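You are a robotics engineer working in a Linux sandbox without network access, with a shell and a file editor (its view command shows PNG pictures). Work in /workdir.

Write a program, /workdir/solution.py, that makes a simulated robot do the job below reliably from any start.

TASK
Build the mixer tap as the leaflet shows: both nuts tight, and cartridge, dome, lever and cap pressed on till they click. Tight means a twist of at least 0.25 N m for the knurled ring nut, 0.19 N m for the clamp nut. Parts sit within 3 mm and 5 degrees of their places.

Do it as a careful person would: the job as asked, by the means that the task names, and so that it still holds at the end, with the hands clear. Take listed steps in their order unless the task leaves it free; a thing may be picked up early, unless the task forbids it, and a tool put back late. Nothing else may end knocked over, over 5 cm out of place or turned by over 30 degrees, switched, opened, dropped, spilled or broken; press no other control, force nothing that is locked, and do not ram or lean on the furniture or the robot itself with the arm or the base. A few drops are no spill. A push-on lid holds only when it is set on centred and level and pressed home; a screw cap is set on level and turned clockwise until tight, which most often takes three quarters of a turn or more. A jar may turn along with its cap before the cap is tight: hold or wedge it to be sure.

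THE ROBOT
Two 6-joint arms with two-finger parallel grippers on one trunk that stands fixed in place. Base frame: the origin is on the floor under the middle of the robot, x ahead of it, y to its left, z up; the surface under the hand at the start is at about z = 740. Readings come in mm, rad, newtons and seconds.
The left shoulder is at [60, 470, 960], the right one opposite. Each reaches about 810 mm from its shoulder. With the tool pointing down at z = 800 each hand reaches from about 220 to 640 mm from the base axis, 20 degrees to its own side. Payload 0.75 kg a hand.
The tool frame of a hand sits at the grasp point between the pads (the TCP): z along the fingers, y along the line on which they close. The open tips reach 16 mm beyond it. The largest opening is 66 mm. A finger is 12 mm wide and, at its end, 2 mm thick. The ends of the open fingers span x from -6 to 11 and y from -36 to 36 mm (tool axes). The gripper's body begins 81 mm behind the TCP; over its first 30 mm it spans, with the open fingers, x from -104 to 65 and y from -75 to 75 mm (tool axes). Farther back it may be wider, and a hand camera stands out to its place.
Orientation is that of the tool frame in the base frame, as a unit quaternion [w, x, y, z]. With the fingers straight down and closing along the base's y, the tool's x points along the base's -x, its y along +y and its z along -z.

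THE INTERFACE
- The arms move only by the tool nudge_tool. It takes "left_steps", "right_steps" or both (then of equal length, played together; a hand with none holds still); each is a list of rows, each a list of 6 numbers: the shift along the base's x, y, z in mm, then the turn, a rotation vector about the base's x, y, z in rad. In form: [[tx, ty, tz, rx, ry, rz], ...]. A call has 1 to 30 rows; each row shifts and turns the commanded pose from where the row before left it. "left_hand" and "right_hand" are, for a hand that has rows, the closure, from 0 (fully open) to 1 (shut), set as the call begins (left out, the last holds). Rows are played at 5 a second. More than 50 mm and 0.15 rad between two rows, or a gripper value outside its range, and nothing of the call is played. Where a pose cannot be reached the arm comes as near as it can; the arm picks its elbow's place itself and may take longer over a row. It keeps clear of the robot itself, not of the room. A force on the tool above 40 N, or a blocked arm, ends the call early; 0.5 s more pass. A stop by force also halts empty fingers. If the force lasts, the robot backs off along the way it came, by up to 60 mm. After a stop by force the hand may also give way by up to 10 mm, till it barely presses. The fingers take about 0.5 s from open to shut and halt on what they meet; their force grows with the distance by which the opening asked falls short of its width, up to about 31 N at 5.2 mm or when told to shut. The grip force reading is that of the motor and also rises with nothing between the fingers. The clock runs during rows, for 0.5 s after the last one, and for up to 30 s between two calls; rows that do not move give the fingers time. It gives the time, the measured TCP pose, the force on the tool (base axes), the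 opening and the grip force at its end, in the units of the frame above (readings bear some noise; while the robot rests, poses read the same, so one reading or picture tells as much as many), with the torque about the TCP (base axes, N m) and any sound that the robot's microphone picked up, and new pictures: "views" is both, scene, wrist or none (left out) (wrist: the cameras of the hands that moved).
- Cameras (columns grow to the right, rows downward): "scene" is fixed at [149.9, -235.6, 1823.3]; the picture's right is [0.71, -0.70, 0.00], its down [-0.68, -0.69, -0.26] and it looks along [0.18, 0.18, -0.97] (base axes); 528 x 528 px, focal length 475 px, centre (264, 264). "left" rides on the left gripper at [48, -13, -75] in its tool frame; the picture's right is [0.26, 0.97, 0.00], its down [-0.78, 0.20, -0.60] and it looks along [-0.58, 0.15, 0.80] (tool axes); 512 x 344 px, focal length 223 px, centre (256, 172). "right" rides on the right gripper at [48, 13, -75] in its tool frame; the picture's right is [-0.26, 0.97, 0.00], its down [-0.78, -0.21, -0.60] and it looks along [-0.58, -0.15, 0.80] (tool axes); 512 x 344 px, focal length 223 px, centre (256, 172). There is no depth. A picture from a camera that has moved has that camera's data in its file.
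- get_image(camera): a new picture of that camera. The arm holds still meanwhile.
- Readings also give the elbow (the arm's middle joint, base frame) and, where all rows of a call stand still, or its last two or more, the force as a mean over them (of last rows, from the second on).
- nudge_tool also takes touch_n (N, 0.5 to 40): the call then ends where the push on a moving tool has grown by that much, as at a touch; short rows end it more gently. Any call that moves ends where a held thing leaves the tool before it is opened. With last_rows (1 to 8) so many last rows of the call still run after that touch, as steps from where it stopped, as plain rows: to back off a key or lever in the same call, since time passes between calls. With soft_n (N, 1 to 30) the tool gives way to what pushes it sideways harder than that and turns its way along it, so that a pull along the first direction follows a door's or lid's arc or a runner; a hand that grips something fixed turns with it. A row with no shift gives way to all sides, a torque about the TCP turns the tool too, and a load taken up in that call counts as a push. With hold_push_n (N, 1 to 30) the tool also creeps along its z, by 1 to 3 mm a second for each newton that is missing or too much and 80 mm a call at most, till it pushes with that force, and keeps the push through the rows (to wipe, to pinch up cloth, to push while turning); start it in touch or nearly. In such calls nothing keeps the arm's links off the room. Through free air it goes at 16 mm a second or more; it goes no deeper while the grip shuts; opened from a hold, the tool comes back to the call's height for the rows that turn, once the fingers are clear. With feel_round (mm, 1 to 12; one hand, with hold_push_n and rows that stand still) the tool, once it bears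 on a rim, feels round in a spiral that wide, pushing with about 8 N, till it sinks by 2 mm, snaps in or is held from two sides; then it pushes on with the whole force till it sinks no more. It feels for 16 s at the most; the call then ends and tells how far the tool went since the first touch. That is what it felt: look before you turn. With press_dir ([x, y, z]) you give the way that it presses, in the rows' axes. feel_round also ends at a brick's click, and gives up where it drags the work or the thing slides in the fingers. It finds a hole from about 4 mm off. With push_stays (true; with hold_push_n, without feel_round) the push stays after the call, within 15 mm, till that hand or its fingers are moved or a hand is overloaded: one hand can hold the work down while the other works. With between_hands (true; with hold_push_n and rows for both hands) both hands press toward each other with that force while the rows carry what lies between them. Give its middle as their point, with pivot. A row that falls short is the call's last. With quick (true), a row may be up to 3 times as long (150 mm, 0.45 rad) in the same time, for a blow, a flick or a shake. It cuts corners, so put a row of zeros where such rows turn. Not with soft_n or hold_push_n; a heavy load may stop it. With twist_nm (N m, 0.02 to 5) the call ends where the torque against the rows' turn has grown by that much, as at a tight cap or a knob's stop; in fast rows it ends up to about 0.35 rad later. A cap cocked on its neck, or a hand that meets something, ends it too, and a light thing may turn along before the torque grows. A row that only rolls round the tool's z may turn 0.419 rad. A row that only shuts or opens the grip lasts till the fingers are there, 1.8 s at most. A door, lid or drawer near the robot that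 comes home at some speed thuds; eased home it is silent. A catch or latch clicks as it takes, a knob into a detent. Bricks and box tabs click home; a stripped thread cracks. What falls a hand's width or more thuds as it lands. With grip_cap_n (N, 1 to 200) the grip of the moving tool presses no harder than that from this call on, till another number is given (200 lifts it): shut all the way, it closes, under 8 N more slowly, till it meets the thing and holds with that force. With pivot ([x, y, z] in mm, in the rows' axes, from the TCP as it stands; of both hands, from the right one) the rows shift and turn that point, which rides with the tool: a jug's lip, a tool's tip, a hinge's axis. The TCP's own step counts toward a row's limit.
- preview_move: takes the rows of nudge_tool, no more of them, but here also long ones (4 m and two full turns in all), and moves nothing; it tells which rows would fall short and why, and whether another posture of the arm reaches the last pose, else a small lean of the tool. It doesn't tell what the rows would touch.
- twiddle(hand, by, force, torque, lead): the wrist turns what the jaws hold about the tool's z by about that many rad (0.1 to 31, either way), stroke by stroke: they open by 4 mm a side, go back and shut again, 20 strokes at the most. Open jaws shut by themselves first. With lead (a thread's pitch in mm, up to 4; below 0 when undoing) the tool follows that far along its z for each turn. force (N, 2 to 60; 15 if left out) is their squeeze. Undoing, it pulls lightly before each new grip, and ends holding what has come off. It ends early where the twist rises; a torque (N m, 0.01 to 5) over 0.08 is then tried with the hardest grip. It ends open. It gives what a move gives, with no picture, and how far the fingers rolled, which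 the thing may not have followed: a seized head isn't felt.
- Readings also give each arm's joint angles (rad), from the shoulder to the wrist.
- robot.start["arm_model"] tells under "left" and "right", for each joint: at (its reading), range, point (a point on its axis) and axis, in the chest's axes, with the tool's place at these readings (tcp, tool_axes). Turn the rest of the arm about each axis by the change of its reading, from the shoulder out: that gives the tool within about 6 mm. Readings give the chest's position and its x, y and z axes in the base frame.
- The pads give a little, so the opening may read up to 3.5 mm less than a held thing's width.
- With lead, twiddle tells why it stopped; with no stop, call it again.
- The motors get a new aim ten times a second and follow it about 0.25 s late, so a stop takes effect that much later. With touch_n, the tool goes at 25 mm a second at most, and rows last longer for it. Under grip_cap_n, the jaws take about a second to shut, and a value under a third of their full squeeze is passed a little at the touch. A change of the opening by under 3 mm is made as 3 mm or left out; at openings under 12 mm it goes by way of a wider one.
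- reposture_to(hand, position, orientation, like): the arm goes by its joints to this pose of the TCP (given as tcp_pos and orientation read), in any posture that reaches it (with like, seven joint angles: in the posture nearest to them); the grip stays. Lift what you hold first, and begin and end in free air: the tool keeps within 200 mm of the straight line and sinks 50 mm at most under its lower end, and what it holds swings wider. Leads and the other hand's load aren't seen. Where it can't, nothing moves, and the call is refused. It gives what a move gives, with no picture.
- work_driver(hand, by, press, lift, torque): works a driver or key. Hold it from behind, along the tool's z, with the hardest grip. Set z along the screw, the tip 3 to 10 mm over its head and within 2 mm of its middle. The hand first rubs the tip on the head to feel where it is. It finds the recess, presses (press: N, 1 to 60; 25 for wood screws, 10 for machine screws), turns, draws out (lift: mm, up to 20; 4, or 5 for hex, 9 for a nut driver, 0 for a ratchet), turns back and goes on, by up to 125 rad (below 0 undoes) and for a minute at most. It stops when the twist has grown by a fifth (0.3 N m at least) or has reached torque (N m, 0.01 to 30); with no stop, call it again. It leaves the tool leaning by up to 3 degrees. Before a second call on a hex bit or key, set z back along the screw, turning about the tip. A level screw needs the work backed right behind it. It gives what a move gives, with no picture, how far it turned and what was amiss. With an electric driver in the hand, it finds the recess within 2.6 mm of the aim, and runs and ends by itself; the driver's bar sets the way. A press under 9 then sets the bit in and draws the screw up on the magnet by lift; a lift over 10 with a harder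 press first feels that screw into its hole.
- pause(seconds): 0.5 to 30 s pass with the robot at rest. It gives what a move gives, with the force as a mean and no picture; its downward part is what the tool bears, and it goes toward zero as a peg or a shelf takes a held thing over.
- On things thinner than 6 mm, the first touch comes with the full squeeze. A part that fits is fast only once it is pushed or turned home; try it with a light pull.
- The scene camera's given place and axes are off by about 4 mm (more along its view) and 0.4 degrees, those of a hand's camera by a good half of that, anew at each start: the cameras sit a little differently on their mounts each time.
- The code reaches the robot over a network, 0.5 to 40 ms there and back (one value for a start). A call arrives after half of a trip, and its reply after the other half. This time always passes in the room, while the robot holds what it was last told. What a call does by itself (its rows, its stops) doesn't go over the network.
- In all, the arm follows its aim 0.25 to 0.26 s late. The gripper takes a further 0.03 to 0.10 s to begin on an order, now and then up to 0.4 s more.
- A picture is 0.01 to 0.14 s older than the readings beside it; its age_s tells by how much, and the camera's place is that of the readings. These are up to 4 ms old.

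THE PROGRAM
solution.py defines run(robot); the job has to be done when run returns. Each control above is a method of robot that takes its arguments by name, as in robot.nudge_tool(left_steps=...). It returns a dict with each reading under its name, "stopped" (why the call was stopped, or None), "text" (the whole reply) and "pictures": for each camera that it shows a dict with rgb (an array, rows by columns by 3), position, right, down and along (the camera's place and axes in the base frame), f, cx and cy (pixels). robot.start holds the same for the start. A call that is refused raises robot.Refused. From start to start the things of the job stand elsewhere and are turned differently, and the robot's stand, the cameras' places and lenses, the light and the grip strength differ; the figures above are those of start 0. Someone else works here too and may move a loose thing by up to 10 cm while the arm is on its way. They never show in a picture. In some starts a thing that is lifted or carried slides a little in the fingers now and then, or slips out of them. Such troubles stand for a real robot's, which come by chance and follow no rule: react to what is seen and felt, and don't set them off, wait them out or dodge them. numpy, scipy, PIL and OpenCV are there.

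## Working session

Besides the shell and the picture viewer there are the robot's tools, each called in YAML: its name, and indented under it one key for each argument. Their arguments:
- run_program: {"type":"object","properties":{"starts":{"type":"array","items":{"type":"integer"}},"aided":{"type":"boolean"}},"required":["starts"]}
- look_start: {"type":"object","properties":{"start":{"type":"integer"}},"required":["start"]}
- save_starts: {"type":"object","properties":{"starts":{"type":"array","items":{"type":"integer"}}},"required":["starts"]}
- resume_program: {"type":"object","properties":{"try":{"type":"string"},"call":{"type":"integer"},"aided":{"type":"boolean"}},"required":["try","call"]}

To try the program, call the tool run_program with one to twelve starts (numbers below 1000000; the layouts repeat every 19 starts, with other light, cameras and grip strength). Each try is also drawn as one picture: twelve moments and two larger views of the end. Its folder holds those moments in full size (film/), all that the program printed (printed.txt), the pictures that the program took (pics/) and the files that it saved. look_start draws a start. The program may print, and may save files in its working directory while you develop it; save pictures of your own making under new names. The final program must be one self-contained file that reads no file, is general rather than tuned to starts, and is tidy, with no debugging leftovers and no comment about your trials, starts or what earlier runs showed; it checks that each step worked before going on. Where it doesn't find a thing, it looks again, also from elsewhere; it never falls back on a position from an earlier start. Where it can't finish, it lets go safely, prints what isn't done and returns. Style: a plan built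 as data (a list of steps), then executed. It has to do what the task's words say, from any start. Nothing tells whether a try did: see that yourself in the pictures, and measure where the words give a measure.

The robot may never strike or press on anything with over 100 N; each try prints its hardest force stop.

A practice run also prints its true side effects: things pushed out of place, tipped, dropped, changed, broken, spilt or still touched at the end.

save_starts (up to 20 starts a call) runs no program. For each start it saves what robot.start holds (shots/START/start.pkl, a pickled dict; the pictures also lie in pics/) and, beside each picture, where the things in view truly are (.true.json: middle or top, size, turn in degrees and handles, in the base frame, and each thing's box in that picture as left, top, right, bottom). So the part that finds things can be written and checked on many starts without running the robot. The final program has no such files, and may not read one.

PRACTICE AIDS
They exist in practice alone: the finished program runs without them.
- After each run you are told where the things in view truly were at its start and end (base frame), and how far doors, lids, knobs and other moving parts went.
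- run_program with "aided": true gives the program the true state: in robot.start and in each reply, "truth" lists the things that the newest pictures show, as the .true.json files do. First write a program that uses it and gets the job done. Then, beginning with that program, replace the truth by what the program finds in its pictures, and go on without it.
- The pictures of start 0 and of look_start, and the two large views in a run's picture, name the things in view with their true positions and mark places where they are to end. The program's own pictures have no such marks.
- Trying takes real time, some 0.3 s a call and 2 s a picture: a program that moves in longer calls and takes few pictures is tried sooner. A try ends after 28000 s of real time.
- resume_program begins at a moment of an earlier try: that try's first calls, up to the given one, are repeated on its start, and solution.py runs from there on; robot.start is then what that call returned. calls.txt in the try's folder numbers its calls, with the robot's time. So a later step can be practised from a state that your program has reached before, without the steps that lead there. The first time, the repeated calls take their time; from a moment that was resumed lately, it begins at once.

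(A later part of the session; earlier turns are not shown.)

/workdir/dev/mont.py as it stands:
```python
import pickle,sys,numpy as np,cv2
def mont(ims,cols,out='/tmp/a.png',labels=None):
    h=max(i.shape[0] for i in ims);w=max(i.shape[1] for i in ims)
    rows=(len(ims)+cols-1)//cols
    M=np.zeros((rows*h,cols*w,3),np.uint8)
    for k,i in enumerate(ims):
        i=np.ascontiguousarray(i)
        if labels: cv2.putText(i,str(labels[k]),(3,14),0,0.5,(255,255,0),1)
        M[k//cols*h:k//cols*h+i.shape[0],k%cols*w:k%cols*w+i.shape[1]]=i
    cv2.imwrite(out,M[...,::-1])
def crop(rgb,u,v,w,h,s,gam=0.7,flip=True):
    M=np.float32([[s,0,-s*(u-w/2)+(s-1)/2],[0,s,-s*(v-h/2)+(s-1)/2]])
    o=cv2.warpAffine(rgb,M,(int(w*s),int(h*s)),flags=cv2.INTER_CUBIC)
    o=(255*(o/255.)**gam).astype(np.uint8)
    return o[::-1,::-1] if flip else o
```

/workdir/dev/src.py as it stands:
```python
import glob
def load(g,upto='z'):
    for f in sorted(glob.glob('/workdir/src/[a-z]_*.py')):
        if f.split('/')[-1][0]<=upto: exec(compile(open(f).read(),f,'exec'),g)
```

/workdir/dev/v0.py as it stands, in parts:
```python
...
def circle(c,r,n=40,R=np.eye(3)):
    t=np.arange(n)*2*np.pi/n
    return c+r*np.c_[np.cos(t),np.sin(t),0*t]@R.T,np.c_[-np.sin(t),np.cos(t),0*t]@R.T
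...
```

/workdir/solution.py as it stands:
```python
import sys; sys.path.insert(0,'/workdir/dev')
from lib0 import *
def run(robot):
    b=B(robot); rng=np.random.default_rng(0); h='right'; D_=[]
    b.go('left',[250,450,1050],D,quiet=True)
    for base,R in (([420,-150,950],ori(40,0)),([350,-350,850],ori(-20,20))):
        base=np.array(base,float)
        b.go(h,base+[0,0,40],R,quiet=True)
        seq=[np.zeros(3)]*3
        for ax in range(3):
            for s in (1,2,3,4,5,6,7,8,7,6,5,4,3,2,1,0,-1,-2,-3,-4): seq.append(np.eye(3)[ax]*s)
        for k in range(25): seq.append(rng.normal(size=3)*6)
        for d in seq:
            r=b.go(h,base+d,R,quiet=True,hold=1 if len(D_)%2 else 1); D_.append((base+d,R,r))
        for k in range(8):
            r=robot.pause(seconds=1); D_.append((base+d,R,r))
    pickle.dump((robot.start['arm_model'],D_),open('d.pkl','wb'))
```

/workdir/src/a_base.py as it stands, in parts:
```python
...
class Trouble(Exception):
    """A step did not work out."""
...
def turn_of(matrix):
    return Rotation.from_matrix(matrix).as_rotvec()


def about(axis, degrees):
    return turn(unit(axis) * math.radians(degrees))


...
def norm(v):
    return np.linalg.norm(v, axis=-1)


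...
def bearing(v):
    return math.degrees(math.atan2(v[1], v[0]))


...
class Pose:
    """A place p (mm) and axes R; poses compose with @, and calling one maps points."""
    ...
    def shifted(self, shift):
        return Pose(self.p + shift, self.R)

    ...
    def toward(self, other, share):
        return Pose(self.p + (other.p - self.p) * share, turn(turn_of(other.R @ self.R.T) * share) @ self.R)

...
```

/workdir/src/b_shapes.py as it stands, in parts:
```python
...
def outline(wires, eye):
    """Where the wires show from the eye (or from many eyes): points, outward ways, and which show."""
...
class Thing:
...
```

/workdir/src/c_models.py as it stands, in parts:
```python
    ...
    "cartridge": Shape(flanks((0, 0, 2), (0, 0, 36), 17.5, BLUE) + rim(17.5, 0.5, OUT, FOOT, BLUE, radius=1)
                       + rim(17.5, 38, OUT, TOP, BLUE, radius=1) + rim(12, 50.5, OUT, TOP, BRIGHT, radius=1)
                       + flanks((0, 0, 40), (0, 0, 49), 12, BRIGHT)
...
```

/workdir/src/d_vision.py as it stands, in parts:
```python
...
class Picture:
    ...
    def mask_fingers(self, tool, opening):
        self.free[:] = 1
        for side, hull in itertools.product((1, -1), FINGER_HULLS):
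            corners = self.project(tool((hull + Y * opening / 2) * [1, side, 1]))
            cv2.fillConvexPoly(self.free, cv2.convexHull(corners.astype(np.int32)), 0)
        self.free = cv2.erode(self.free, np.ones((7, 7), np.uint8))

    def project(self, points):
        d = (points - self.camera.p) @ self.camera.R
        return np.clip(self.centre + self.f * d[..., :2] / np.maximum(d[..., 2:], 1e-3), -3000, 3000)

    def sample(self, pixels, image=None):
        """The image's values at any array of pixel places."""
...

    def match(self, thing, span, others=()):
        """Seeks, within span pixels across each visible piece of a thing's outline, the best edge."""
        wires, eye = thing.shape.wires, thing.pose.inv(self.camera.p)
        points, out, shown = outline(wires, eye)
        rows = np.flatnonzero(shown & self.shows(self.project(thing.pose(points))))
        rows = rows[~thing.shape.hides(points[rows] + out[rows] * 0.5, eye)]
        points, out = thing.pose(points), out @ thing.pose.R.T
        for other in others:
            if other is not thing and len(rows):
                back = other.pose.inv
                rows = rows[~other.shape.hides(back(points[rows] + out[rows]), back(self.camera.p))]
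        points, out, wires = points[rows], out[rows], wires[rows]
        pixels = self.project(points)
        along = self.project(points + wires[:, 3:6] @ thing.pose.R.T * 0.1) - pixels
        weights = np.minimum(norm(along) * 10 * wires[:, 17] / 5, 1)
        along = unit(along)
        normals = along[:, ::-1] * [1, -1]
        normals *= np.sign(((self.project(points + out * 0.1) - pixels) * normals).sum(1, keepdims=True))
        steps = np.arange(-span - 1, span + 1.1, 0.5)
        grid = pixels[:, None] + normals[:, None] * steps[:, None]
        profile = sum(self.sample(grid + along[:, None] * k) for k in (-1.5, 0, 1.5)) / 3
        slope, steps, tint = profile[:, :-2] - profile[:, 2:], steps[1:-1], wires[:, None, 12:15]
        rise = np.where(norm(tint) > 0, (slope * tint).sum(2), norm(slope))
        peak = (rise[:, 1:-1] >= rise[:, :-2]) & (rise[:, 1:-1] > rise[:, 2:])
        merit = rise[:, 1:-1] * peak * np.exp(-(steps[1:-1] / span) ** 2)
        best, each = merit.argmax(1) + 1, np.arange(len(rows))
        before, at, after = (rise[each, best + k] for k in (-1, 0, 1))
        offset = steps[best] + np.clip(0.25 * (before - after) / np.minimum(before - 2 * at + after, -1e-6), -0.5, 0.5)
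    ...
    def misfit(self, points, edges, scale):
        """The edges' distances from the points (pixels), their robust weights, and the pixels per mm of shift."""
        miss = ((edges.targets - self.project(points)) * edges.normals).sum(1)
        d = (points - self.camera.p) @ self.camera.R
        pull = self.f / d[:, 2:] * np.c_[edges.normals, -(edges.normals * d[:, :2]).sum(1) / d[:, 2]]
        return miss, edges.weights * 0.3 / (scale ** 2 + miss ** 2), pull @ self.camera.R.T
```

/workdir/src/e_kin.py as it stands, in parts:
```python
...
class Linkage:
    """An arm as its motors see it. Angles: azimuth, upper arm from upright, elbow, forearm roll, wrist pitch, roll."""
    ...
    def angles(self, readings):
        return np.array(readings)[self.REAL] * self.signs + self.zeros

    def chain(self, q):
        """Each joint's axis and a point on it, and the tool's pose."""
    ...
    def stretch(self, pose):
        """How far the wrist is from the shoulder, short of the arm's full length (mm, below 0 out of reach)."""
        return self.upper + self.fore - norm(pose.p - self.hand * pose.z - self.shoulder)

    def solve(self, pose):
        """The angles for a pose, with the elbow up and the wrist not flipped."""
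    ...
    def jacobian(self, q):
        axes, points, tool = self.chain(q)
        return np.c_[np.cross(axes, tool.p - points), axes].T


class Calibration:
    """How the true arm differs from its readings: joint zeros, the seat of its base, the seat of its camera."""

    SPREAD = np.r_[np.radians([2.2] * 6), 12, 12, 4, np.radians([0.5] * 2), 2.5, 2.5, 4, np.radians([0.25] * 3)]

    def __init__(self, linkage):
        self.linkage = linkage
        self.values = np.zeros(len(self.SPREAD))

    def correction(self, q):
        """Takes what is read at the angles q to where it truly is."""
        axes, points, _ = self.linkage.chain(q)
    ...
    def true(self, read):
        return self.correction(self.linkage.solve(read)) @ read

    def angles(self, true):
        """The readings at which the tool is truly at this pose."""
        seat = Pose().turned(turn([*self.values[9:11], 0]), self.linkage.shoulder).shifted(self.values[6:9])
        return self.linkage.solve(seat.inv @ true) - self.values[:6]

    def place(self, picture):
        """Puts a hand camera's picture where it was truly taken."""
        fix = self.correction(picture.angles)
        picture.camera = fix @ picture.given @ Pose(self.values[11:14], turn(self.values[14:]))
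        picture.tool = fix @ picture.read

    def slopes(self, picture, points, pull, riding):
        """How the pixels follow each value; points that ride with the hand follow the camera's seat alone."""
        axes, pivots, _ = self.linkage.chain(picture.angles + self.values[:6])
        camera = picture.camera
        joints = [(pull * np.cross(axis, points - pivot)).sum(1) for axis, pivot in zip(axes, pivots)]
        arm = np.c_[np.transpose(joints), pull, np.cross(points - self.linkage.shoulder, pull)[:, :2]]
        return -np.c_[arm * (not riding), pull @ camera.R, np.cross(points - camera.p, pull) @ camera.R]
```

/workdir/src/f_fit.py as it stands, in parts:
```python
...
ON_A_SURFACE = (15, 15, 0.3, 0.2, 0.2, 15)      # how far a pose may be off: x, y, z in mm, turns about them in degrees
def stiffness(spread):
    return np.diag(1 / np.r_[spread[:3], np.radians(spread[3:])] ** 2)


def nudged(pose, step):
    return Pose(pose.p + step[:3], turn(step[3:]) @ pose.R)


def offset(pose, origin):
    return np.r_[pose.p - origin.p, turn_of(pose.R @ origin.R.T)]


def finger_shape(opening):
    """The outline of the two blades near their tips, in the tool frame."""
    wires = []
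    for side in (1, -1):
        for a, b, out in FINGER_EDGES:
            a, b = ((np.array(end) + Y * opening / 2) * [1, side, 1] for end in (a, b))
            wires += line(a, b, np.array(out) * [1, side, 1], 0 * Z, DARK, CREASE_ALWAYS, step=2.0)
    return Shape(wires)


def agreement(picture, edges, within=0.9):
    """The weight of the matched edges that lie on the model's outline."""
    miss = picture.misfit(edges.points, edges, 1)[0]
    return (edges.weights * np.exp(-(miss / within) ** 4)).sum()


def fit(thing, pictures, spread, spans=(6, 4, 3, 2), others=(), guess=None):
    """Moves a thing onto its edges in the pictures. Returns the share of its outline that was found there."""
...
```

View /tmp/a.png

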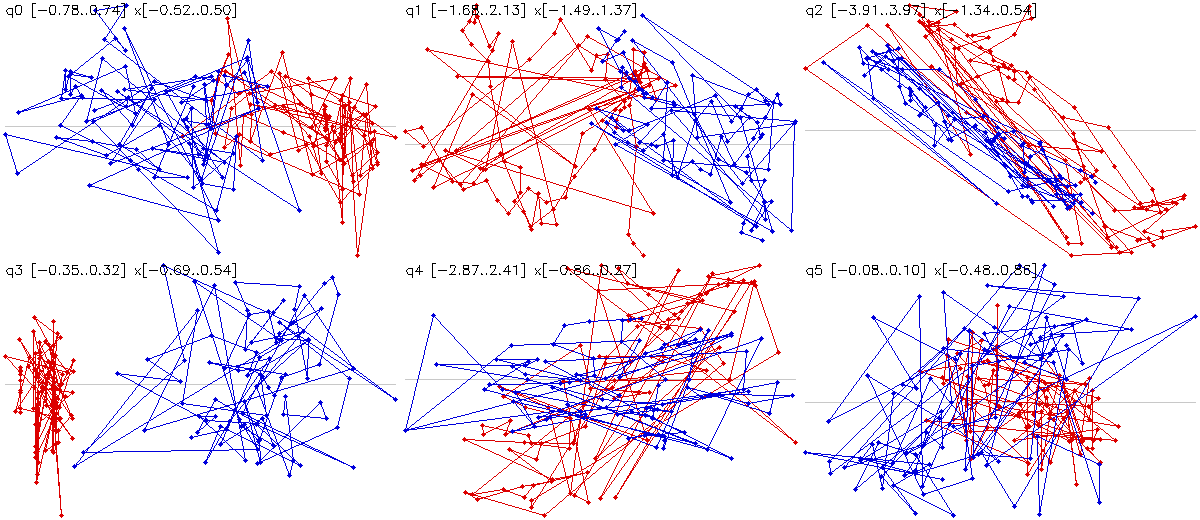

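```bash
cd /workdir/dev; python3 - <<'E'
import pickle,numpy as np
L=pickle.load(open('../runs/004_start12/log.pkl','rb'))
r=L[3][1]
for h in r['pictures']:
    print(h,{k:v for k,v in r['pictures'][h].items() if k!='rgb'})
print(r['right_orientation'],r['right_tcp_pos'],L[0][1]['chest position'],L[0][1]['arm_model']['right']['range'])
print([k for k in L[0][1]])
import src; src.load(globals(),'e')
np.set_printoptions(precision=1,suppress=True,linewidth=200)
for h in HANDS: print(np.degrees(Linkage(L[0][1]['arm_model'][h],np.array([0,0,960.])).limits))
print([t for t in L[0][1]['truth'] if 'size' not in t][:5])
E
cat ../runs/006_start12/calls.txt | head -5; cat ../runs/005_start8/solution.py
```

```text
left {'position': array([ 216.8,   88.4, 1053.8]), 'right': array([ 0.0191,  0.9979, -0.0628]), 'down': array([0.6294, 0.0367, 0.7763]), 'along': array([ 0.7769, -0.0544, -0.6273]), 'f': 222.9, 'cx': 256.0, 'cy': 172.0, 'age_s': 0.037}
[-0.001, 0.0, 1.0, 0.003] [249.7, -450.4, 1052.6] [0.0, -0.1, 960.1] [[-3.05433, 3.05433], [-1.81514, 1.22173], [0.0, 0.0], [0.03491, 3.10669], [-3.05433, 3.05433], [-1.8326, 2.19911], [-3.05433, 3.05433]]
['stopped', 'text', 'clock', 'left_tcp_pos', 'left_orientation', 'left_wrist_force', 'left_torque', 'left_gripper_width', 'left_finger_force', 'left_joint angles', 'left_elbow', 'right_tcp_pos', 'right_orientation', 'right_wrist_force', 'right_torque', 'right_gripper_width', 'right_finger_force', 'right_joint angles', 'right_elbow', 'chest position', 'chest axes', 'truth', 'pictures', 'arm_model']
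[[-175.   -92.8   -9.2 -175.  -105.  -175. ]
 [ 175.    81.2  166.8  175.   126.   175. ]]
[[-175.   -92.8   -9.2 -175.  -105.  -175. ]
 [ 175.    81.2  166.8  175.   126.   175. ]]
[]
1 3.2 s nudge_tool
2 5.3 s nudge_tool
3 6.2 s nudge_tool
4 7.1 s nudge_tool
5 8.1 s nudge_tool
import sys; sys.path.insert(0,'/workdir/dev')
from lib0 import *
from tr import load
def run(robot):
    b=B(robot); c=np.array(b.truth['tap body']['centre']); rng=np.random.default_rng(1)
    park={'left':[250,450,1050],'right':[250,-450,1050]}
    b.go('left',park['left'],D,quiet=True); b.go('right',park['right'],D,quiet=True)
    b.pic('scene','scene'); TT=b.log[-1][1]['truth']
    if not any(t['name']=='leaflet' for t in TT): TT=TT+[dict(name='leaflet',centre=c+[206,-90,53],size=[0,0,0],yaw=-90)]
    X=cloud(TT)
    def visit(h,p,R,tag):
        up=np.array([p[0],p[1],max(p[2],940)]); p0,R0=b.cmd[h]; p0=np.array([p0[0],p0[1],max(p0[2],940)])
        if max(reach(h,p,R),reach(h,up,R))>595 or np.linalg.norm(rvec(R@R0.T))>2.5: return False
        if min(clear(p+(up-p)*t,R,X) for t in np.linspace(0,1,6))<18 or p[0]<230: return False
        path=[(p0+(up-p0)*t,rot(rvec(R@R0.T)*t)@R0) for t in np.linspace(0,1,11)]
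        if max(reach(h,*x) for x in path)>598 or min(clear(*x,X) for x in path)<15: return False
        if p0[2]>b.cmd[h][0][2]: b.go(h,p0,quiet=True,hold=0)
        if up[2]>p[2]: b.go(h,up,R,quiet=True,hold=0)
        b.go(h,p,R,'wrist',tag,quiet=True,hold=3); return True
    for h,sg in (('left',1),('right',-1)):
        tg=[]
        for t in TT:
            if 'size' not in t or t['name'] in('leaflet','fudge box','tap parts board','cup divider'): continue
            p=np.array(t['centre']); p[2]=t['foot_top_z'][1]; n=t['name']
            if n=='swivel spout': tg.append((n,p+Rz(t['yaw'])@[0,-100,-20])); p=p+Rz(t['yaw'])@[0,86,0]
            if n=='mixer lever': tg.append((n,p+Rz(t['yaw'])@[0,-40,0])); p=p+Rz(t['yaw'])@[0,44,0]
            tg.append((n,p))
        tg=[(n,p) for n,p in tg if (p[1]-c[1]>60)==(h=='left')]
        for n,p in tg:
            for k,(y,tl,d) in enumerate(((-60,25,32),(0,-5,32),(70,20,32),(0,10,130))):
                for i in range(60):
                    R=ori(az(h,p)+y+rng.normal()*i,np.clip(tl+rng.normal()*i*.5,-20,40))
                    if visit(h,p-R[:,2]*(d+i*.4),R,n): break
        p0=b.cmd[h][0]; b.go(h,[p0[0],p0[1],max(p0[2],940)],quiet=True)
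        b.go(h,park[h],D,'wrist','open',quiet=True)
    b.save()
```

```bash
cd /workdir; python3 - <<'E'
s=open('src/e_kin.py').read()
s=s.replace("SPREAD = np.r_[np.radians([2.2] * 6), 12, 12, 4, np.radians([0.5] * 2), 2.5, 2.5, 4, np.radians([0.25] * 3)]",
"SPREAD = np.r_[np.radians([0.8, 0.6, 0.7, 2.5, 2, 2.8]), 12, 12, 3, np.radians([0.5] * 2), 2.5, 2.5, 4, np.radians([0.2] * 3)]")
open('src/e_kin.py','w').write(s)
s=open('src/f_fit.py').read()
i=s.index('def finger_shape'); j=s.index('def agreement')
s=s[:i]+s[j:]
s+='''

def calibrate(calibration, pictures, fixed, loose, spans):
    """Adjusts a calibration, and the loose things with it, till the pictures' edges fit. Returns the share that does."""
    count, things = len(calibration.values), fixed + loose
    guesses, size = [thing.pose for thing in loose], len(calibration.values) + 6 * len(loose)
    slots = {thing: slice(count + 6 * k, count + 6 * k + 6) for k, thing in enumerate(loose)}
    for span in spans:
        matched = [(p, t, p.match(t, span, things)) for p in pictures for t in things]
        local = [thing.pose.inv(edges.points) for _, thing, edges in matched]
        for _ in range(3):
            normal, push = np.zeros((size, size)), np.zeros(size)
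            normal[:count, :count] = np.diag(calibration.SPREAD ** -2.0)
            push[:count] = -calibration.values / calibration.SPREAD ** 2
            for (thing, slot), guess in zip(slots.items(), guesses):
                normal[slot, slot] = stiffness(ON_A_SURFACE)
                push[slot] = -normal[slot, slot] @ offset(thing.pose, guess)
            for (picture, thing, edges), points in zip(matched, local):
                edges.points = thing.pose(points)
                miss, weight, pull = picture.misfit(edges.points, edges, max(0.4, span * 0.2))
                slopes = np.zeros((len(miss), size))
                slopes[:, :count] = calibration.slopes(picture, edges.points, pull)
                if thing in slots:
                    slopes[:, slots[thing]] = np.c_[pull, np.cross(edges.points - thing.pose.p, pull)]
                normal += slopes.T @ (slopes * weight[:, None])
                push += slopes.T @ (weight * miss)
            step = np.linalg.solve(normal, push)
            calibration.values = calibration.values + step[:count]
            for thing, slot in slots.items():
                thing.pose = nudged(thing.pose, step[slot])
            for picture in pictures:
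                calibration.place(picture)
    return sum(agreement(p, edges) for p, _, edges in matched) / (sum(edges.sought for *_, edges in matched) + 3)


def rough_calibration(calibration, pictures, things):
    """Tries the wrist's joint zeros on a grid, for the best fit of the things' outlines in blurred pictures."""
    steps = np.arange(-7.5, 7.6, 1.5)
    zeros = np.radians(list(itertools.product(steps, steps, steps[1:-1] * 1.3)))
    scores = -0.5 * ((zeros / calibration.SPREAD[3:6]) ** 2).sum(1) * 0.1
    for picture in pictures:
        axes, pivots, _ = calibration.linkage.chain(picture.angles)
        turns, slope = Rotation.from_rotvec(zeros @ axes[3:]).as_matrix(), picture.slopes(3.0)
        for thing in things:
            points, _, normals, _, weights, rows = picture.expect(thing)
            moved = np.einsum("nj,hjk->hnk", points - pivots[4], turns) + pivots[4]
            rise = picture.rise(slope, picture.project(moved), normals, thing.shape.wires[rows, 12:15])
            scores += (np.clip(rise * 25, 0, 1) * weights).sum(1)
    calibration.values[3:6] = zeros[scores.argmax()]
    for picture in pictures:
        calibration.place(picture)
'''
open('src/f_fit.py','w').write(s)
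s=open('src/e_kin.py').read()
s=s.replace('''    def slopes(self, picture, points, pull, riding):
        """How the pixels follow each value; points that ride with the hand follow the camera's seat alone."""''','''    def slopes(self, picture, points, pull):
        """How the points' pixels follow each value."""''').replace("arm * (not riding)","arm")
open('src/e_kin.py','w').write(s)
s=open('src/d_vision.py').read()
s=s.replace('''    def match(self, thing, span, others=()):
        """Seeks, within span pixels across each visible piece of a thing's outline, the best edge."""
        wires, eye''','''    def slopes(self, blur):
        """How each colour's logarithm changes per pixel, to the right and downward."""
        image = cv2.GaussianBlur(np.log(self.image + 12), (0, 0), blur)
        return [cv2.Sobel(image, cv2.CV_32F, *way, scale=1 / 8) * self.free[..., None] for way in ((1, 0), (0, 1))]

    def rise(self, slopes, pixels, normals, tints):
        """How steeply the picture takes on the tints, going inward across an outline."""
        slope = -sum(self.sample(pixels, slopes[k]) * normals[..., k:k + 1] for k in (0, 1))
        return np.where(norm(tints) > 0, (slope * tints).sum(-1), norm(slope))

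    def expect(self, thing, others=()):
        """The visible pieces of a thing's outline: points, pixels, ways out and along, weights, rows of its wires."""
        wires, eye''')
s=s.replace('''        steps = np.arange(-span - 1, span + 1.1, 0.5)
''','''        return points, pixels, normals, along, weights, rows

    def match(self, thing, span, others=()):
        """Seeks, within span pixels across each visible piece of a thing's outline, the best edge."""
        points, pixels, normals, along, weights, rows = self.expect(thing, others)
        steps, wires = np.arange(-span - 1, span + 1.1, 0.5), thing.shape.wires[rows]
''')
open('src/d_vision.py','w').write(s)
s=open('src/c_models.py').read()
s=s.replace("rim(17.5, 38, OUT, TOP, BLUE, radius=1) + rim(12, 50.5,","rim(17.5, 36.8, OUT, TOP, BLUE, radius=1) + rim(12, 49.7,")
open('src/c_models.py','w').write(s)
E
cat > src/g_arm.py <<'E'


# ---------------------------------------------------------------- the arms

class Arm:
    """One arm. Poses are true poses of its TCP, angles are readings.

    A joint follows its command only once that leads it by the joint's play, so commands are made joint by joint.
    """

    PLAY = np.radians([0.33, 1.25, 0.92, 0.5, 0.55, 0.4]) / 2
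    NOTCH = math.radians(0.088)     # the finest step of a command

    def __init__(self, robot, hand):
        self.robot, self.hand, self.fellow = robot, hand, None
        self.linkage = Linkage(robot.start["arm_model"][hand], np.array(robot.start["chest position"]))
        self.calibration = Calibration(self.linkage)
        self.load = None    # the part in the hand, and its pose in the tool frame
        self.note(robot.start)
        self.command, self.bias, self.way = self.q, np.zeros(6), np.zeros(6)

    def note(self, reply):
        w, x, y, z = reply[self.hand + "_orientation"]
        self.read = Pose(reply[self.hand + "_tcp_pos"], Rotation.from_quat([x, y, z, w]).as_matrix())
        self.q = self.linkage.solve(self.read)
        self.opening, self.reply = reply[self.hand + "_gripper_width"], reply

    @property
    def pose(self):
        return self.calibration.true(self.read)

    def reaches(self, pose, spare=8.0):
        q = self.calibration.angles(pose)
        inside = np.all((q > self.linkage.limits[0] + 0.1) & (q < self.linkage.limits[1] - 0.1)) and q[4] > 0.2
        return inside and self.linkage.stretch(self.linkage.chain(q)[2]) > spare

    def call(self, control, **arguments):
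        reply = getattr(self.robot, control)(**arguments)
        for arm in (self, self.fellow):
            arm.note(reply)
        return reply

    def send(self, commands, closure=None, **options):
        """Plays joint commands, one a row. Returns why they were cut short, or None."""
        rows, last = [], self.linkage.chain(self.command)[2]
        for command in commands:
            pose = self.linkage.chain(command)[2]
            row = offset(pose, last)
            parts = int(max(norm(row[:3]) / 49, norm(row[3:]) / 0.148)) + 1
            rows, last = rows + [(row / parts).tolist()] * parts, pose
        if closure is not None:
            options[self.hand + "_hand"] = closure
        for first in range(0, len(rows), 30):
            stopped = self.call("nudge_tool", **{self.hand + "_steps": rows[first:first + 30]}, **options)["stopped"]
            if stopped:
                self.lose_command()
                return stopped
        self.command = commands[-1]
        return None

    def lose_command(self):
        """After a control has moved the command by itself, takes it to be where the arm stands."""
        self.command, self.bias, self.way = self.q, np.zeros(6), np.zeros(6)

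    def follow(self, path, free=True, firmness=1.0, **options):
        """Takes the joints along a path of angles. In free air, learns from it where their play lies."""
        start, last, lead, commands = self.q, self.q, self.command - self.q, []
        way, since = np.zeros(6), self.q
        for q in path:
            moves = abs(q - last) > self.NOTCH / 4
            turns = moves & (np.sign(q - last) != way)
            way, since = np.where(moves, np.sign(q - last), way), np.where(turns, last, since)
            edge = self.bias + way * self.PLAY * np.where(way == self.way, 1, firmness)
            lead = np.where(moves & (way * (edge - lead) > 0), edge, lead)
            last = np.where(moves, q, last)
            commands.append(last + lead)
        stopped = self.send(commands + commands[-1:], **options)
        if not stopped:
            lead, went = self.command - self.q, way * (self.q - since) > self.NOTCH / 2
            if free:
                self.bias = np.where(went, lead - way * self.PLAY, np.clip(self.bias, lead - self.PLAY, lead + self.PLAY))
            self.way = np.where(way != 0, way, self.way)
        return stopped

    def line(self, goal, pace, start=None):
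        """The angles along a straight way to a pose, with rows of at most `pace` mm."""
        start = self.pose if start is None else start
        distance, degrees = start.gap(goal)
        count = int(max(distance, degrees * 4) / pace) + 1
        return [self.calibration.angles(start.toward(goal, (k + 1) / count)) for k in range(count)]

    def sweep(self, goal, start=None):
        """The angles along a way to a pose on which each joint turns evenly."""
        start, end = self.q if start is None else start, self.calibration.angles(goal)
        count = int(np.max(abs(end - start) / [0.07, 0.08, 0.08, 0.12, 0.12, 0.13])) + 2
        return list(np.linspace(start, end, count + 1)[1:])

    def settle(self, goal, within=0.4, tip=(0, 0, 0), tries=7):
        """Corrects the pose in small steps till the tool's point `tip` is in its place. Returns what is left (mm)."""
        weights = np.r_[1, 1, 0.6, 40, 40, 20]
        for attempt in range(tries + 1):
            pose = self.pose
            miss = np.r_[goal(tip) - pose(tip), turn_of(goal.R @ pose.R.T)] * weights
            if norm(miss[:3]) < within and norm(miss[3:]) < within * 1.2 or attempt == tries:
                return norm(miss[:3])
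            slopes = self.linkage.jacobian(self.q + self.calibration.values[:6])
            slopes[:3] += np.cross(slopes[3:].T, pose(tip) - pose.p).T
            slopes *= weights[:, None]
            options = []
            for used in itertools.product((0, 1), repeat=6):
                step = np.linalg.lstsq(slopes * used, miss, rcond=None)[0]
                doubt = np.where(np.sign(step) == self.way, self.NOTCH / 3, self.PLAY / 5) * used
                options.append((norm(slopes @ step - miss) ** 2 + (norm(slopes.T) * doubt) @ (norm(slopes.T) * doubt), step))
            step = min(options[1:], key=lambda option: option[0])[1]
            self.follow([self.q + step], firmness=0.7)

    def move(self, goal, pace=25.0, within=None, tip=(0, 0, 0), **options):
        if self.follow(self.line(goal, pace), **options):
            raise Trouble(f"the {self.hand} arm was stopped: {self.reply['stopped']}")
        if within:
            self.settle(goal, within, tip)

    def grip(self, opening, force=200):
        self.send([self.command] * 3, float(np.clip(1 - opening / 66, 0, 1)), grip_cap_n=force)

    def look(self):
        picture = Picture(self.call("get_image", camera=self.hand)["pictures"][self.hand])
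        picture.read, picture.angles = self.read, self.q
        self.calibration.place(picture)
        picture.mask_fingers(picture.tool, self.opening)
        return picture
E
python3 - <<'E'
import pickle
L=pickle.load(open('/workdir/runs/005_start8/log.pkl','rb'))
for t,r in L[:3]: print(t,[k for k in r if 'tcp' in k], r['text'][:200].replace('\n','|'))
E
```

```text
start ['left_tcp_pos', 'right_tcp_pos'] clock: 0.0|left_tcp_pos: [346.6, 61.1, 988.0]|left_orientation: [-0.004, 0.002, 1.0, 0.007]|left_wrist_force: [-0.1, 0.1, 0.4]|left_torque: [0.02, 0.01, 0.02]|left_gripper_width: 66.0|left_finger_forc
scene ['left_tcp_pos', 'right_tcp_pos'] taken
base seal ['left_tcp_pos', 'right_tcp_pos'] clock: 10.7|left_tcp_pos: [412.3, 40.3, 811.7]|left_orientation: [0.105, 0.635, 0.759, -0.101]|left_wrist_force: [1.4, -1.8, 2.8]|left_mean force: [1.25, -1.62, 3.06]|left_torque: [0.19, 0.13, -0.04]|
```

```bash
cd /workdir; python3 - <<'E'
s=open('src/g_arm.py').read()
s=s.replace('''        picture = Picture(self.call("get_image", camera=self.hand)["pictures"][self.hand])
''','''        self.send([self.command], views="wrist")
        picture = Picture(self.reply["pictures"][self.hand])
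''')
open('src/g_arm.py','w').write(s)
E
cat > dev/x.py <<'E'
"""dev harness for aided mechanics experiments"""
import sys,pickle,os,time; sys.path.insert(0,'/workdir/dev')
import src; src.load(globals(),'g')
from mont import *
np.set_printoptions(precision=2,suppress=True,linewidth=200)
NM={'tap body':'body','swivel spout':'spout','knurled ring nut':'ring nut','tap cartridge':'cartridge','dome cover':'dome','mixer lever':'lever','lever cap':'cap'}
def facing(yaw,tilt=0): return about(Z,yaw)@about(Y,-tilt)@DOWN
def azim(arm,p): return bearing(np.asarray(p)-arm.linkage.shoulder)
def drawpic(p,things,s=2,box=None):
    im=np.ascontiguousarray(cv2.resize((255*(p.rgb/255.)**.7).astype(np.uint8),None,fx=s,fy=s,interpolation=cv2.INTER_CUBIC))
    for t in things:
        for u in p.expect(t,things)[1]: cv2.circle(im,tuple(np.round((u+.5)*s-.5).astype(int)),0,(0,255,0),-1)
    if box is not None:
        u=np.round(p.project(np.array(box[0],float))*s).astype(int); w,h=box[1]*s//2,box[2]*s//2
        im=np.pad(im,((h,h),(w,w),(0,0))); u=np.clip(u,0,[512*s,344*s]); im=im[u[1]:u[1]+2*h,u[0]:u[0]+2*w]
    return im[::-1,::-1]
class W:
    def __init__(s,robot):
        s.robot=robot; s.n=0
        s.arms={h:Arm(robot,h) for h in HANDS}; s.L,s.R=s.arms.values(); s.L.fellow,s.R.fellow=s.R,s.L; s.ims=[]; s.lab=[]
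    def truth(s):
        r=s.robot.get_image(camera='scene'); return [t for t in r['truth'] if 'size' in t]
    def tell(s,*names):
        for t in s.truth():
            n=NM.get(t['name'],t['name'])
            if n in names or n=='body': print('   T',n,t['centre'],'yaw',t['yaw'],'tilt',t['tilt'],t['foot_top_z'])
    def setup(s):
        for a,sg in((s.L,1),(s.R,-1)): a.follow(a.sweep(Pose([250,450*sg,1050],DOWN)))
        T=s.truth(); b=np.array([t for t in T if t['name']=='tap body'][0]['centre'])
        s.board=Thing('board',BOARD,Pose([b[0]-25,b[1],756])); s.T={}
        for t in T:
            n=NM.get(t['name'],t['name'])
            if n not in SHAPES or t['tilt']: continue
            c=np.array(t['centre']); R=about(Z,t['yaw']+90)
            if n=='spout': c=c+R@[86,0,0]
            if n=='lever': c=c+R@[44,0,0]
            s.T[n+('2' if n in s.T else '')]=Thing(n,SHAPES[n],Pose([c[0],c[1],t['foot_top_z'][0]],R))
        s.body=s.T['body']
        for a,sg in((s.L,1),(s.R,-1)):
            pics=[]
            for x,y,yaw,tilt in ((0,170,0,-10),(0,320,40,0),(-30,290,90,-10),(150,250,-10,10),(0,200,-90,-10),(25,0,-45,0),(-120,120,-60,-20),(-20,-100,-70,25)):
                R=facing(yaw*sg,tilt); ray=R@about(Y,-20)@Z; aim=s.board.pose([x,y*sg,0])
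                pose=Pose(aim-ray*260/-ray[2]-R@[48,0,-75],R)
                if not a.reaches(pose) or pose.p[2]<925 or pose.p[0]>b[0]+70: print('skip',x,y,pose.p); continue
                a.follow(a.sweep(pose)); pics.append(a.look())
            a.follow(a.sweep(Pose([250,450*sg,1050],DOWN)))
            t0=time.process_time(); rails=[t for t in s.T.values() if t.name in('slide ring','base seal')]
            rough_calibration(a.calibration,pics,[s.board,s.body]); print(np.degrees(a.calibration.values[3:6]))
            calibrate(a.calibration,pics,[s.board,s.body],[],(16,12,8,6))
            g=calibrate(a.calibration,pics,[s.board],list(s.T.values()),(4,3,2,2)); v=a.calibration.values
            print(a.hand,'fit %.2f'%g,np.degrees(v[:6]),v[6:9],np.degrees(v[9:11]),v[11:14],np.degrees(v[14:]),'cpu %.1f'%(time.process_time()-t0),'body',s.body.pose.p)
            mont([drawpic(p,[s.board]+list(s.T.values()),1) for p in pics],3,a.hand+'_survey.png')
    def snap(s,a,label,things=(),box=None,sc=2):
        p=a.look(); s.ims.append(drawpic(p,list(things),sc,box or (p.tool.p,200,170))); s.lab.append(label); mont(s.ims,3,'snaps.png',s.lab); return p
    def mark(s,name):
        r=s.robot; s.robot=s.L.robot=s.R.robot=None; ims,lab=s.ims,s.lab; s.ims,s.lab=[],[]
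        pickle.dump(s,open(name+'.pkl','wb')); s.robot=s.L.robot=s.R.robot=r; s.ims,s.lab=ims,lab; print('MARK',name,'clock',s.R.reply['clock'])
def resume(robot,path):
    s=pickle.load(open('/workdir/runs/'+path+'.pkl','rb')); s.robot=s.L.robot=s.R.robot=robot; return s
def err(a,goal): return np.r_[a.pose.p-goal.p,np.degrees(turn_of(a.pose.R@goal.R.T))]
def extra(r): return ' '.join(l for l in r['text'].split('\n') if not l.startswith(('clock','left_','right_','chest','left joints','right joints')))[:500]
def state(a,tag=''):
    r=a.reply; h=a.hand; print(tag,'p',a.pose.p,'tilt',np.degrees(np.cross(-Z,a.pose.z))[:2],'F',r.get(h+'_mean force',r[h+'_wrist_force']),'w',a.opening,'g',r[h+'_finger_force'],extra(r))
E
cat > solution.py <<'E'
import sys; sys.path.insert(0,'/workdir/dev')
from x import *
def run(robot):
    w=W(robot); w.setup(); w.mark('m0'); a=w.R; rng=np.random.default_rng(0)
    for k in range(6):
        p=np.array([380,-200,850.])+rng.normal(size=3)*[30,30,5]; g=Pose(p,facing(azim(a,p)+rng.normal()*40,rng.uniform(0,15)))
        a.follow(a.sweep(g.shifted([0,0,70]))); print('far',err(a,g.shifted([0,0,70])))
        a.move(g.shifted([0,0,20])); print(' line',err(a,g.shifted([0,0,20])))
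        for i in range(5):
            c=a.reply['clock']; e=a.settle(g.shifted([0,0,20]),.3,tries=1)
            if c==a.reply['clock']: break
            print('   s',err(a,g.shifted([0,0,20])))
        a.move(g,5); print(' down',err(a,g)); a.move(g.shifted([0,0,70]))
E
echo ok
```

```text
ok
```

run_program:
  starts: [7]
  aided: true

```text
start 7: the program crashed; ended at 6 s after 3 calls; force stops 0; side effects: none; picture: runs/007_start7/film.png
truly, at the start (base frame, mm): base seal middle [416.0, 26.0, 765.0], turned -90.0 degrees; base ring middle [516.0, 26.0, 762.0], turned -90.0 degrees; slide ring middle [416.0, 111.0, 766.0], turned -90.0 degrees; swivel spout middle [528.0, -300.0, 787.0], turned 0.0 degrees; slide ring middle [516.0, 111.0, 766.0], turned -90.0 degrees; limiter ring middle [372.0, -129.0, 760.0], turned 43.0 degrees; knurled ring nut middle [364.0, 240.0, 756.0], turned -168.0 degrees; tap cartridge middle [461.0, -214.0, 790.0], turned -90.0 degrees; clamp nut middle [446.0, 208.0, 766.0], turned 25.0 degrees; dome cover middle [461.0, -289.0, 772.0], turned -90.0 degrees; mixer lever middle [398.0, -333.0, 769.0], turned 0.0 degrees; lever cap middle [516.0, -457.0, 745.0], turned -12.0 degrees; tap body middle [491.0, -99.0, 820.0], turned -90.0 degrees; tap parts board middle [466.0, -99.0, 760.0], turned -90.0 degrees; leaflet middle [697.0, -200.0, 873.0], turned -92.0 degrees; fudge box middle [496.0, -512.0, 749.0], turned -3.0 degrees
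truly, at the end (base frame, mm): base seal middle [416.0, 26.0, 765.0], turned -90.0 degrees; base ring middle [516.0, 26.0, 762.0], turned -90.0 degrees; slide ring middle [416.0, 111.0, 766.0], turned -90.0 degrees; swivel spout middle [528.0, -300.0, 787.0], turned 0.0 degrees; slide ring middle [516.0, 111.0, 766.0], turned -90.0 degrees; limiter ring middle [372.0, -129.0, 760.0], turned 43.0 degrees; knurled ring nut middle [364.0, 240.0, 756.0], turned -168.0 degrees; tap cartridge middle [461.0, -214.0, 790.0], turned -90.0 degrees; clamp nut middle [446.0, 208.0, 766.0], turned 25.0 degrees; dome cover middle [461.0, -289.0, 772.0], turned -90.0 degrees; mixer lever middle [398.0, -333.0, 769.0], turned 0.0 degrees; lever cap middle [516.0, -457.0, 745.0], turned -12.0 degrees; cup divider middle [493.0, 534.0, 806.0], turned -90.0 degrees; brown mailer left inner wall middle [409.0, -583.0, 741.0], turned to 0.0 degrees (shut 90.0, open 0.0); brown mailer left front ear middle [320.0, -661.0, 741.0], turned to -0.0 degrees (shut 90.0, open 0.0); brown mailer left wall top middle [409.0, -617.0, 741.0], turned to 0.0 degrees (shut 90.0, open 0.0)
truly, parts that move: brown mailer left inner wall turns from 90 (shut) to 0 (open) degrees: 0 at the start, 0 to 0 on the way, 0 at the end; brown mailer left front ear turns from 90 (shut) to 0 (open) degrees: -0 at the start, -0 to -0 on the way, -0 at the end; brown mailer left wall top turns from 90 (shut) to 0 (open) degrees: 0 at the start, 0 to 0 on the way, 0 at the end
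Traceback (most recent call last):
  File "solution.py", line 4, in run
    w=W(robot); w.setup(); w.mark('m0'); a=w.R; rng=np.random.default_rng(0)
                ~~~~~~~^^
  File "/workdir/dev/x.py", line 29, in setup
    T=s.truth(); b=np.array([t for t in T if t['name']=='tap body'][0]['centre'])
                            ~~~~~~~~~~~~~~~~~~~~~~~~~~~~~~~~~~~~~~~^^^
IndexError: list index out of range
```

```bash
cd /workdir; python3 - <<'E'
import pickle,cv2,numpy as np
L=pickle.load(open('/workdir/runs/005_start7/log.pkl','rb'))
print([t['name'] for t in L[1][1]['truth']]); print([t['name'] for t in L[0][1]['truth']])
import sys; sys.path.insert(0,'dev')
from mont import *
mont([L[0][1]['pictures']['scene']['rgb'],L[1][1]['pictures']['scene']['rgb']],2)
E
```

```text
['base seal', 'base ring', 'slide ring', 'swivel spout', 'slide ring', 'limiter ring', 'knurled ring nut', 'tap cartridge', 'clamp nut', 'dome cover', 'mixer lever', 'lever cap', 'cup divider', 'brown mailer left inner wall', 'brown mailer left front ear', 'brown mailer left wall top']
['base seal', 'base ring', 'slide ring', 'swivel spout', 'slide ring', 'limiter ring', 'knurled ring nut', 'tap cartridge', 'clamp nut', 'dome cover', 'mixer lever', 'lever cap', 'tap body', 'tap parts board', 'leaflet', 'fudge box']
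```

View /tmp/a.png

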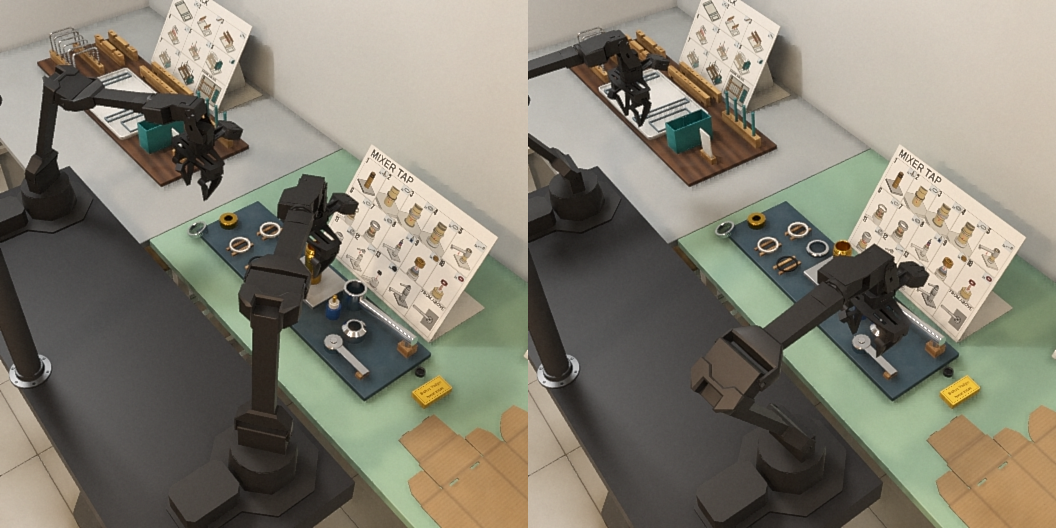

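```bash
cd /workdir; python3 - <<'E'
s=open('dev/x.py').read()
s=s.replace("""        T=s.truth(); b=""","""        T=s.truth(); T+=[t for t in s.robot.start['truth'] if 'size' in t and not any(u['name']==t['name'] and norm(np.subtract(u['centre'],t['centre']))<5 for u in T)]; b=""")
open('dev/x.py','w').write(s)
E
```

```text
(no output)
```

run_program:
  starts: [7]
  aided: true

```text
start 7: the program ran to its end; ended at 129 s after 85 calls; force stops 0; side effects: none; picture: runs/008_start7/film.png
truly, at the start (base frame, mm): base seal middle [416.0, 26.0, 765.0], turned -90.0 degrees; base ring middle [516.0, 26.0, 762.0], turned -90.0 degrees; slide ring middle [416.0, 111.0, 766.0], turned -90.0 degrees; swivel spout middle [528.0, -300.0, 787.0], turned 0.0 degrees; slide ring middle [516.0, 111.0, 766.0], turned -90.0 degrees; limiter ring middle [372.0, -129.0, 760.0], turned 43.0 degrees; knurled ring nut middle [364.0, 240.0, 756.0], turned -168.0 degrees; tap cartridge middle [461.0, -214.0, 790.0], turned -90.0 degrees; clamp nut middle [446.0, 208.0, 766.0], turned 25.0 degrees; dome cover middle [461.0, -289.0, 772.0], turned -90.0 degrees; mixer lever middle [398.0, -333.0, 769.0], turned 0.0 degrees; lever cap middle [516.0, -457.0, 745.0], turned -12.0 degrees; tap body middle [491.0, -99.0, 820.0], turned -90.0 degrees; tap parts board middle [466.0, -99.0, 760.0], turned -90.0 degrees; leaflet middle [697.0, -200.0, 873.0], turned -92.0 degrees; fudge box middle [496.0, -512.0, 749.0], turned -3.0 degrees
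truly, at the end (base frame, mm): base seal middle [416.0, 26.0, 765.0], turned -90.0 degrees; base ring middle [516.0, 26.0, 762.0], turned -90.0 degrees; slide ring middle [416.0, 111.0, 766.0], turned -90.0 degrees; swivel spout middle [528.0, -300.0, 787.0], turned 0.0 degrees; slide ring middle [516.0, 111.0, 766.0], turned -90.0 degrees; limiter ring middle [372.0, -129.0, 760.0], turned 43.0 degrees; knurled ring nut middle [364.0, 240.0, 756.0], turned -168.0 degrees; tap cartridge middle [461.0, -214.0, 790.0], turned -90.0 degrees; clamp nut middle [446.0, 208.0, 766.0], turned 25.0 degrees; dome cover middle [461.0, -289.0, 772.0], turned -90.0 degrees; mixer lever middle [398.0, -333.0, 769.0], turned 0.0 degrees; lever cap middle [516.0, -457.0, 745.0], turned -12.0 degrees; tap body middle [491.0, -99.0, 820.0], turned -90.0 degrees; tap parts board middle [466.0, -99.0, 760.0], turned -90.0 degrees; leaflet middle [697.0, -200.0, 873.0], turned -92.0 degrees; fudge box middle [496.0, -512.0, 749.0], turned -3.0 degrees
truly, parts that move: brown mailer left inner wall turns from 90 (shut) to 0 (open) degrees: 0 at the start, 0 to 0 on the way, 0 at the end; brown mailer left front ear turns from 90 (shut) to 0 (open) degrees: -0 at the start, -0 to -0 on the way, -0 at the end; brown mailer left wall top turns from 90 (shut) to 0 (open) degrees: 0 at the start, 0 to 0 on the way, 0 at the end; brown mailer left outer wall turns from 90 (shut) to 0 (open) degrees: -0 at the start, -0 to -0 on the way, -0 at the end
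03 -66.03 941.  ]
skip -120 120 [355.73   4.15 929.11]
[ 0.    0.   -1.95]
left fit 0.84 [ 0.55  0.09 -0.16 -1.67  0.33 -1.68] [ 0.67  1.05 -1.17] [-0.07 -0.  ] [ 1.7  -0.81  2.69] [ 0.06  0.02 -0.  ] cpu 2.0 body [490.92 -98.6  756.13]
[0. 0. 0.]
right fit 0.77 [ 0.11 -0.67 -0.18 -0.42  1.05  1.12] [ 1.56  0.69 -1.42] [-0.18  0.54] [2.84 2.43 3.07] [0.12 0.15 0.1 ] cpu 3.1 body [490.96 -99.1  755.91]
MARK m0 clock 60.4
far [  0.35   3.65 -10.87   0.11   1.13   0.17]
 line [-1.02 -1.93  1.03 -0.18  0.02  0.35]
   s [-1.36 -0.3   0.22  0.41  0.29 -0.3 ]
   s [-0.33 -1.1  -0.8   0.14 -0.48  0.5 ]
   s [-0.96 -0.47 -1.01  0.69 -0.09 -0.3 ]
   s [-1.14 -1.71 -0.86 -0.16  0.27  0.38]
   s [-0.12  0.58 -0.85 -0.21  0.14  0.21]
 down [-1.15 -0.13 -0.22  0.22 -0.17 -0.08]
far [-2.7   0.5   2.71  0.02 -0.73  0.26]
 line [-0.41  0.33 -0.94 -0.12 -0.15 -0.17]
   s [-0.01 -0.27 -1.24 -0.12 -0.15 -0.17]
   s [-0.92 -0.86 -2.24 -0.17  0.19 -0.16]
   s [ 0.38 -0.36 -1.37  0.21 -0.34  0.23]
   s [-0.43 -0.65 -1.57  0.15 -0.    0.35]
   s [ 0.74 -0.25  0.6   0.76 -0.14  0.3 ]
 down [-1.1  -3.12 -1.36 -0.53  0.14  0.04]
far [ 0.4  -0.43  3.16  0.31  0.05  0.36]
 line [-0.31 -0.59 -0.51 -0.05  0.19  0.24]
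   s [-0.22 -0.27 -1.52  0.26  0.05 -0.07]
   s [-1.23  0.34 -1.52  0.29  0.17  0.53]
   s [ 0.09  0.52  0.57  0.48 -0.24 -0.18]
   s [-0.21 -0.29  0.67  0.34 -0.3   0.28]
   s [-0.29 -1.69 -0.53  0.14 -0.35 -0.1 ]
 down [-0.22 -0.93  0.55  0.01  0.1   0.04]
far [ 0.44 -0.37  1.01  0.52  0.03 -0.5 ]
 line [-1.74 -0.48  0.48 -0.41  0.02  0.49]
   s [-0.49  0.47 -2.15  0.33  0.18  0.02]
   s [-0.34 -2.26 -2.02 -0.55  0.08  0.08]
   s [ 0.31  0.96 -0.66  0.44 -0.02  0.07]
   s [ 0.31 -0.04  0.54  0.44 -0.02 -0.09]
   s [-0.15 -1.78  0.57 -0.35 -0.08  0.39]
 down [ 0.4   1.22  1.12  0.36 -0.05 -0.33]
far [-1.4   1.78 -0.89 -0.08 -0.25 -0.47]
 line [-0.02 -1.05 -1.18  0.21  0.18  0.15]
   s [-0.01 -1.26 -1.27  0.01  0.07 -0.02]
   s [ 0.11 -0.47 -1.07 -0.07 -0.24 -0.05]
   s [-0.89  0.43 -0.77  0.02 -0.2   0.21]
   s [-0.   -0.56 -0.68  0.13 -0.13 -0.03]
   s [ 0.6  -0.17  0.82  0.25 -0.32 -0.14]
 down [ 1.36  1.29  3.2   0.34 -0.28  0.39]
far [ 1.27  1.28 -0.73  0.13 -0.5  -0.13]
 line [ 0.9  -2.46  1.59 -0.02 -0.27 -0.11]
   s [-0.2  -0.94 -1.3  -0.04 -0.16 -0.11]
   s [-1.03  0.47 -0.52  0.38  0.03  0.19]
   s [-0.1   0.56 -0.13  0.37 -0.56  0.16]
   s [-0.69 -0.45 -0.31 -0.   -0.4   0.02]
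   s [-0.39 -0.15 -0.11  0.11 -0.37  0.03]
 down [-0.48 -0.2  -0.55  0.12 -0.37  0.05]
```

```bash
cd /workdir
cat > solution.py <<'E'
import sys; sys.path.insert(0,'/workdir/dev')
from x import *
def run(robot):
    w=W(robot); a=w.R; rng=np.random.default_rng(0); log=[]
    w.L.follow(w.L.sweep(Pose([250,450,1050],DOWN)))
    p=np.array([420,-150,960.]); a.follow(a.sweep(Pose(p,facing(azim(a,p),5)))); c0=a.command.copy()
    amp=np.radians([.6,1.3,1.1,.8,.8,.7])
    seq=list(np.r_[np.linspace(0,1,13),np.linspace(1,-1,25),np.linspace(-1,1,25)][:,None]*amp)
    seq+=[rng.uniform(-1,1,6)*amp for k in range(50)]
    x=np.zeros(6)
    for k in range(50): x=x*.9+rng.normal(size=6)*amp*.25; seq.append(x)
    for k,d in enumerate(seq):
        a.send([c0+d]*2); log.append((a.command,a.q,a.linkage.angles(a.reply['right_joint angles']),a.reply['clock']))
        if k>=63 and k%5==0: a.send([c0+d]*3); log.append((a.command,a.q,a.linkage.angles(a.reply['right_joint angles']),a.reply['clock']))
    pickle.dump(log,open('d.pkl','wb'))
E
```

```text
(no output)
```

run_program:
  starts: [7]
  aided: true

```text
start 7: the program ran to its end; ended at 177 s after 185 calls; force stops 0; side effects: none; picture: runs/009_start7/film.png
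truly, at the start (base frame, mm): base seal middle [416.0, 26.0, 765.0], turned -90.0 degrees; base ring middle [516.0, 26.0, 762.0], turned -90.0 degrees; slide ring middle [416.0, 111.0, 766.0], turned -90.0 degrees; swivel spout middle [528.0, -300.0, 787.0], turned 0.0 degrees; slide ring middle [516.0, 111.0, 766.0], turned -90.0 degrees; limiter ring middle [372.0, -129.0, 760.0], turned 43.0 degrees; knurled ring nut middle [364.0, 240.0, 756.0], turned -168.0 degrees; tap cartridge middle [461.0, -214.0, 790.0], turned -90.0 degrees; clamp nut middle [446.0, 208.0, 766.0], turned 25.0 degrees; dome cover middle [461.0, -289.0, 772.0], turned -90.0 degrees; mixer lever middle [398.0, -333.0, 769.0], turned 0.0 degrees; lever cap middle [516.0, -457.0, 745.0], turned -12.0 degrees; tap body middle [491.0, -99.0, 820.0], turned -90.0 degrees; tap parts board middle [466.0, -99.0, 760.0], turned -90.0 degrees; leaflet middle [697.0, -200.0, 873.0], turned -92.0 degrees; fudge box middle [496.0, -512.0, 749.0], turned -3.0 degrees
truly, at the end (base frame, mm): base seal middle [416.0, 26.0, 765.0], turned -90.0 degrees; base ring middle [516.0, 26.0, 762.0], turned -90.0 degrees; slide ring middle [416.0, 111.0, 766.0], turned -90.0 degrees; swivel spout middle [528.0, -300.0, 787.0], turned 0.0 degrees; slide ring middle [516.0, 111.0, 766.0], turned -90.0 degrees; limiter ring middle [372.0, -129.0, 760.0], turned 43.0 degrees; knurled ring nut middle [364.0, 240.0, 756.0], turned -168.0 degrees; tap cartridge middle [461.0, -214.0, 790.0], turned -90.0 degrees; clamp nut middle [446.0, 208.0, 766.0], turned 25.0 degrees; dome cover middle [461.0, -289.0, 772.0], turned -90.0 degrees; mixer lever middle [398.0, -333.0, 769.0], turned 0.0 degrees; lever cap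 middle [516.0, -457.0, 745.0], turned -12.0 degrees; tap body middle [491.0, -99.0, 820.0], turned -90.0 degrees; tap parts board middle [466.0, -99.0, 760.0], turned -90.0 degrees; leaflet middle [697.0, -200.0, 873.0], turned -92.0 degrees; cup divider middle [493.0, 534.0, 806.0], turned -90.0 degrees
```

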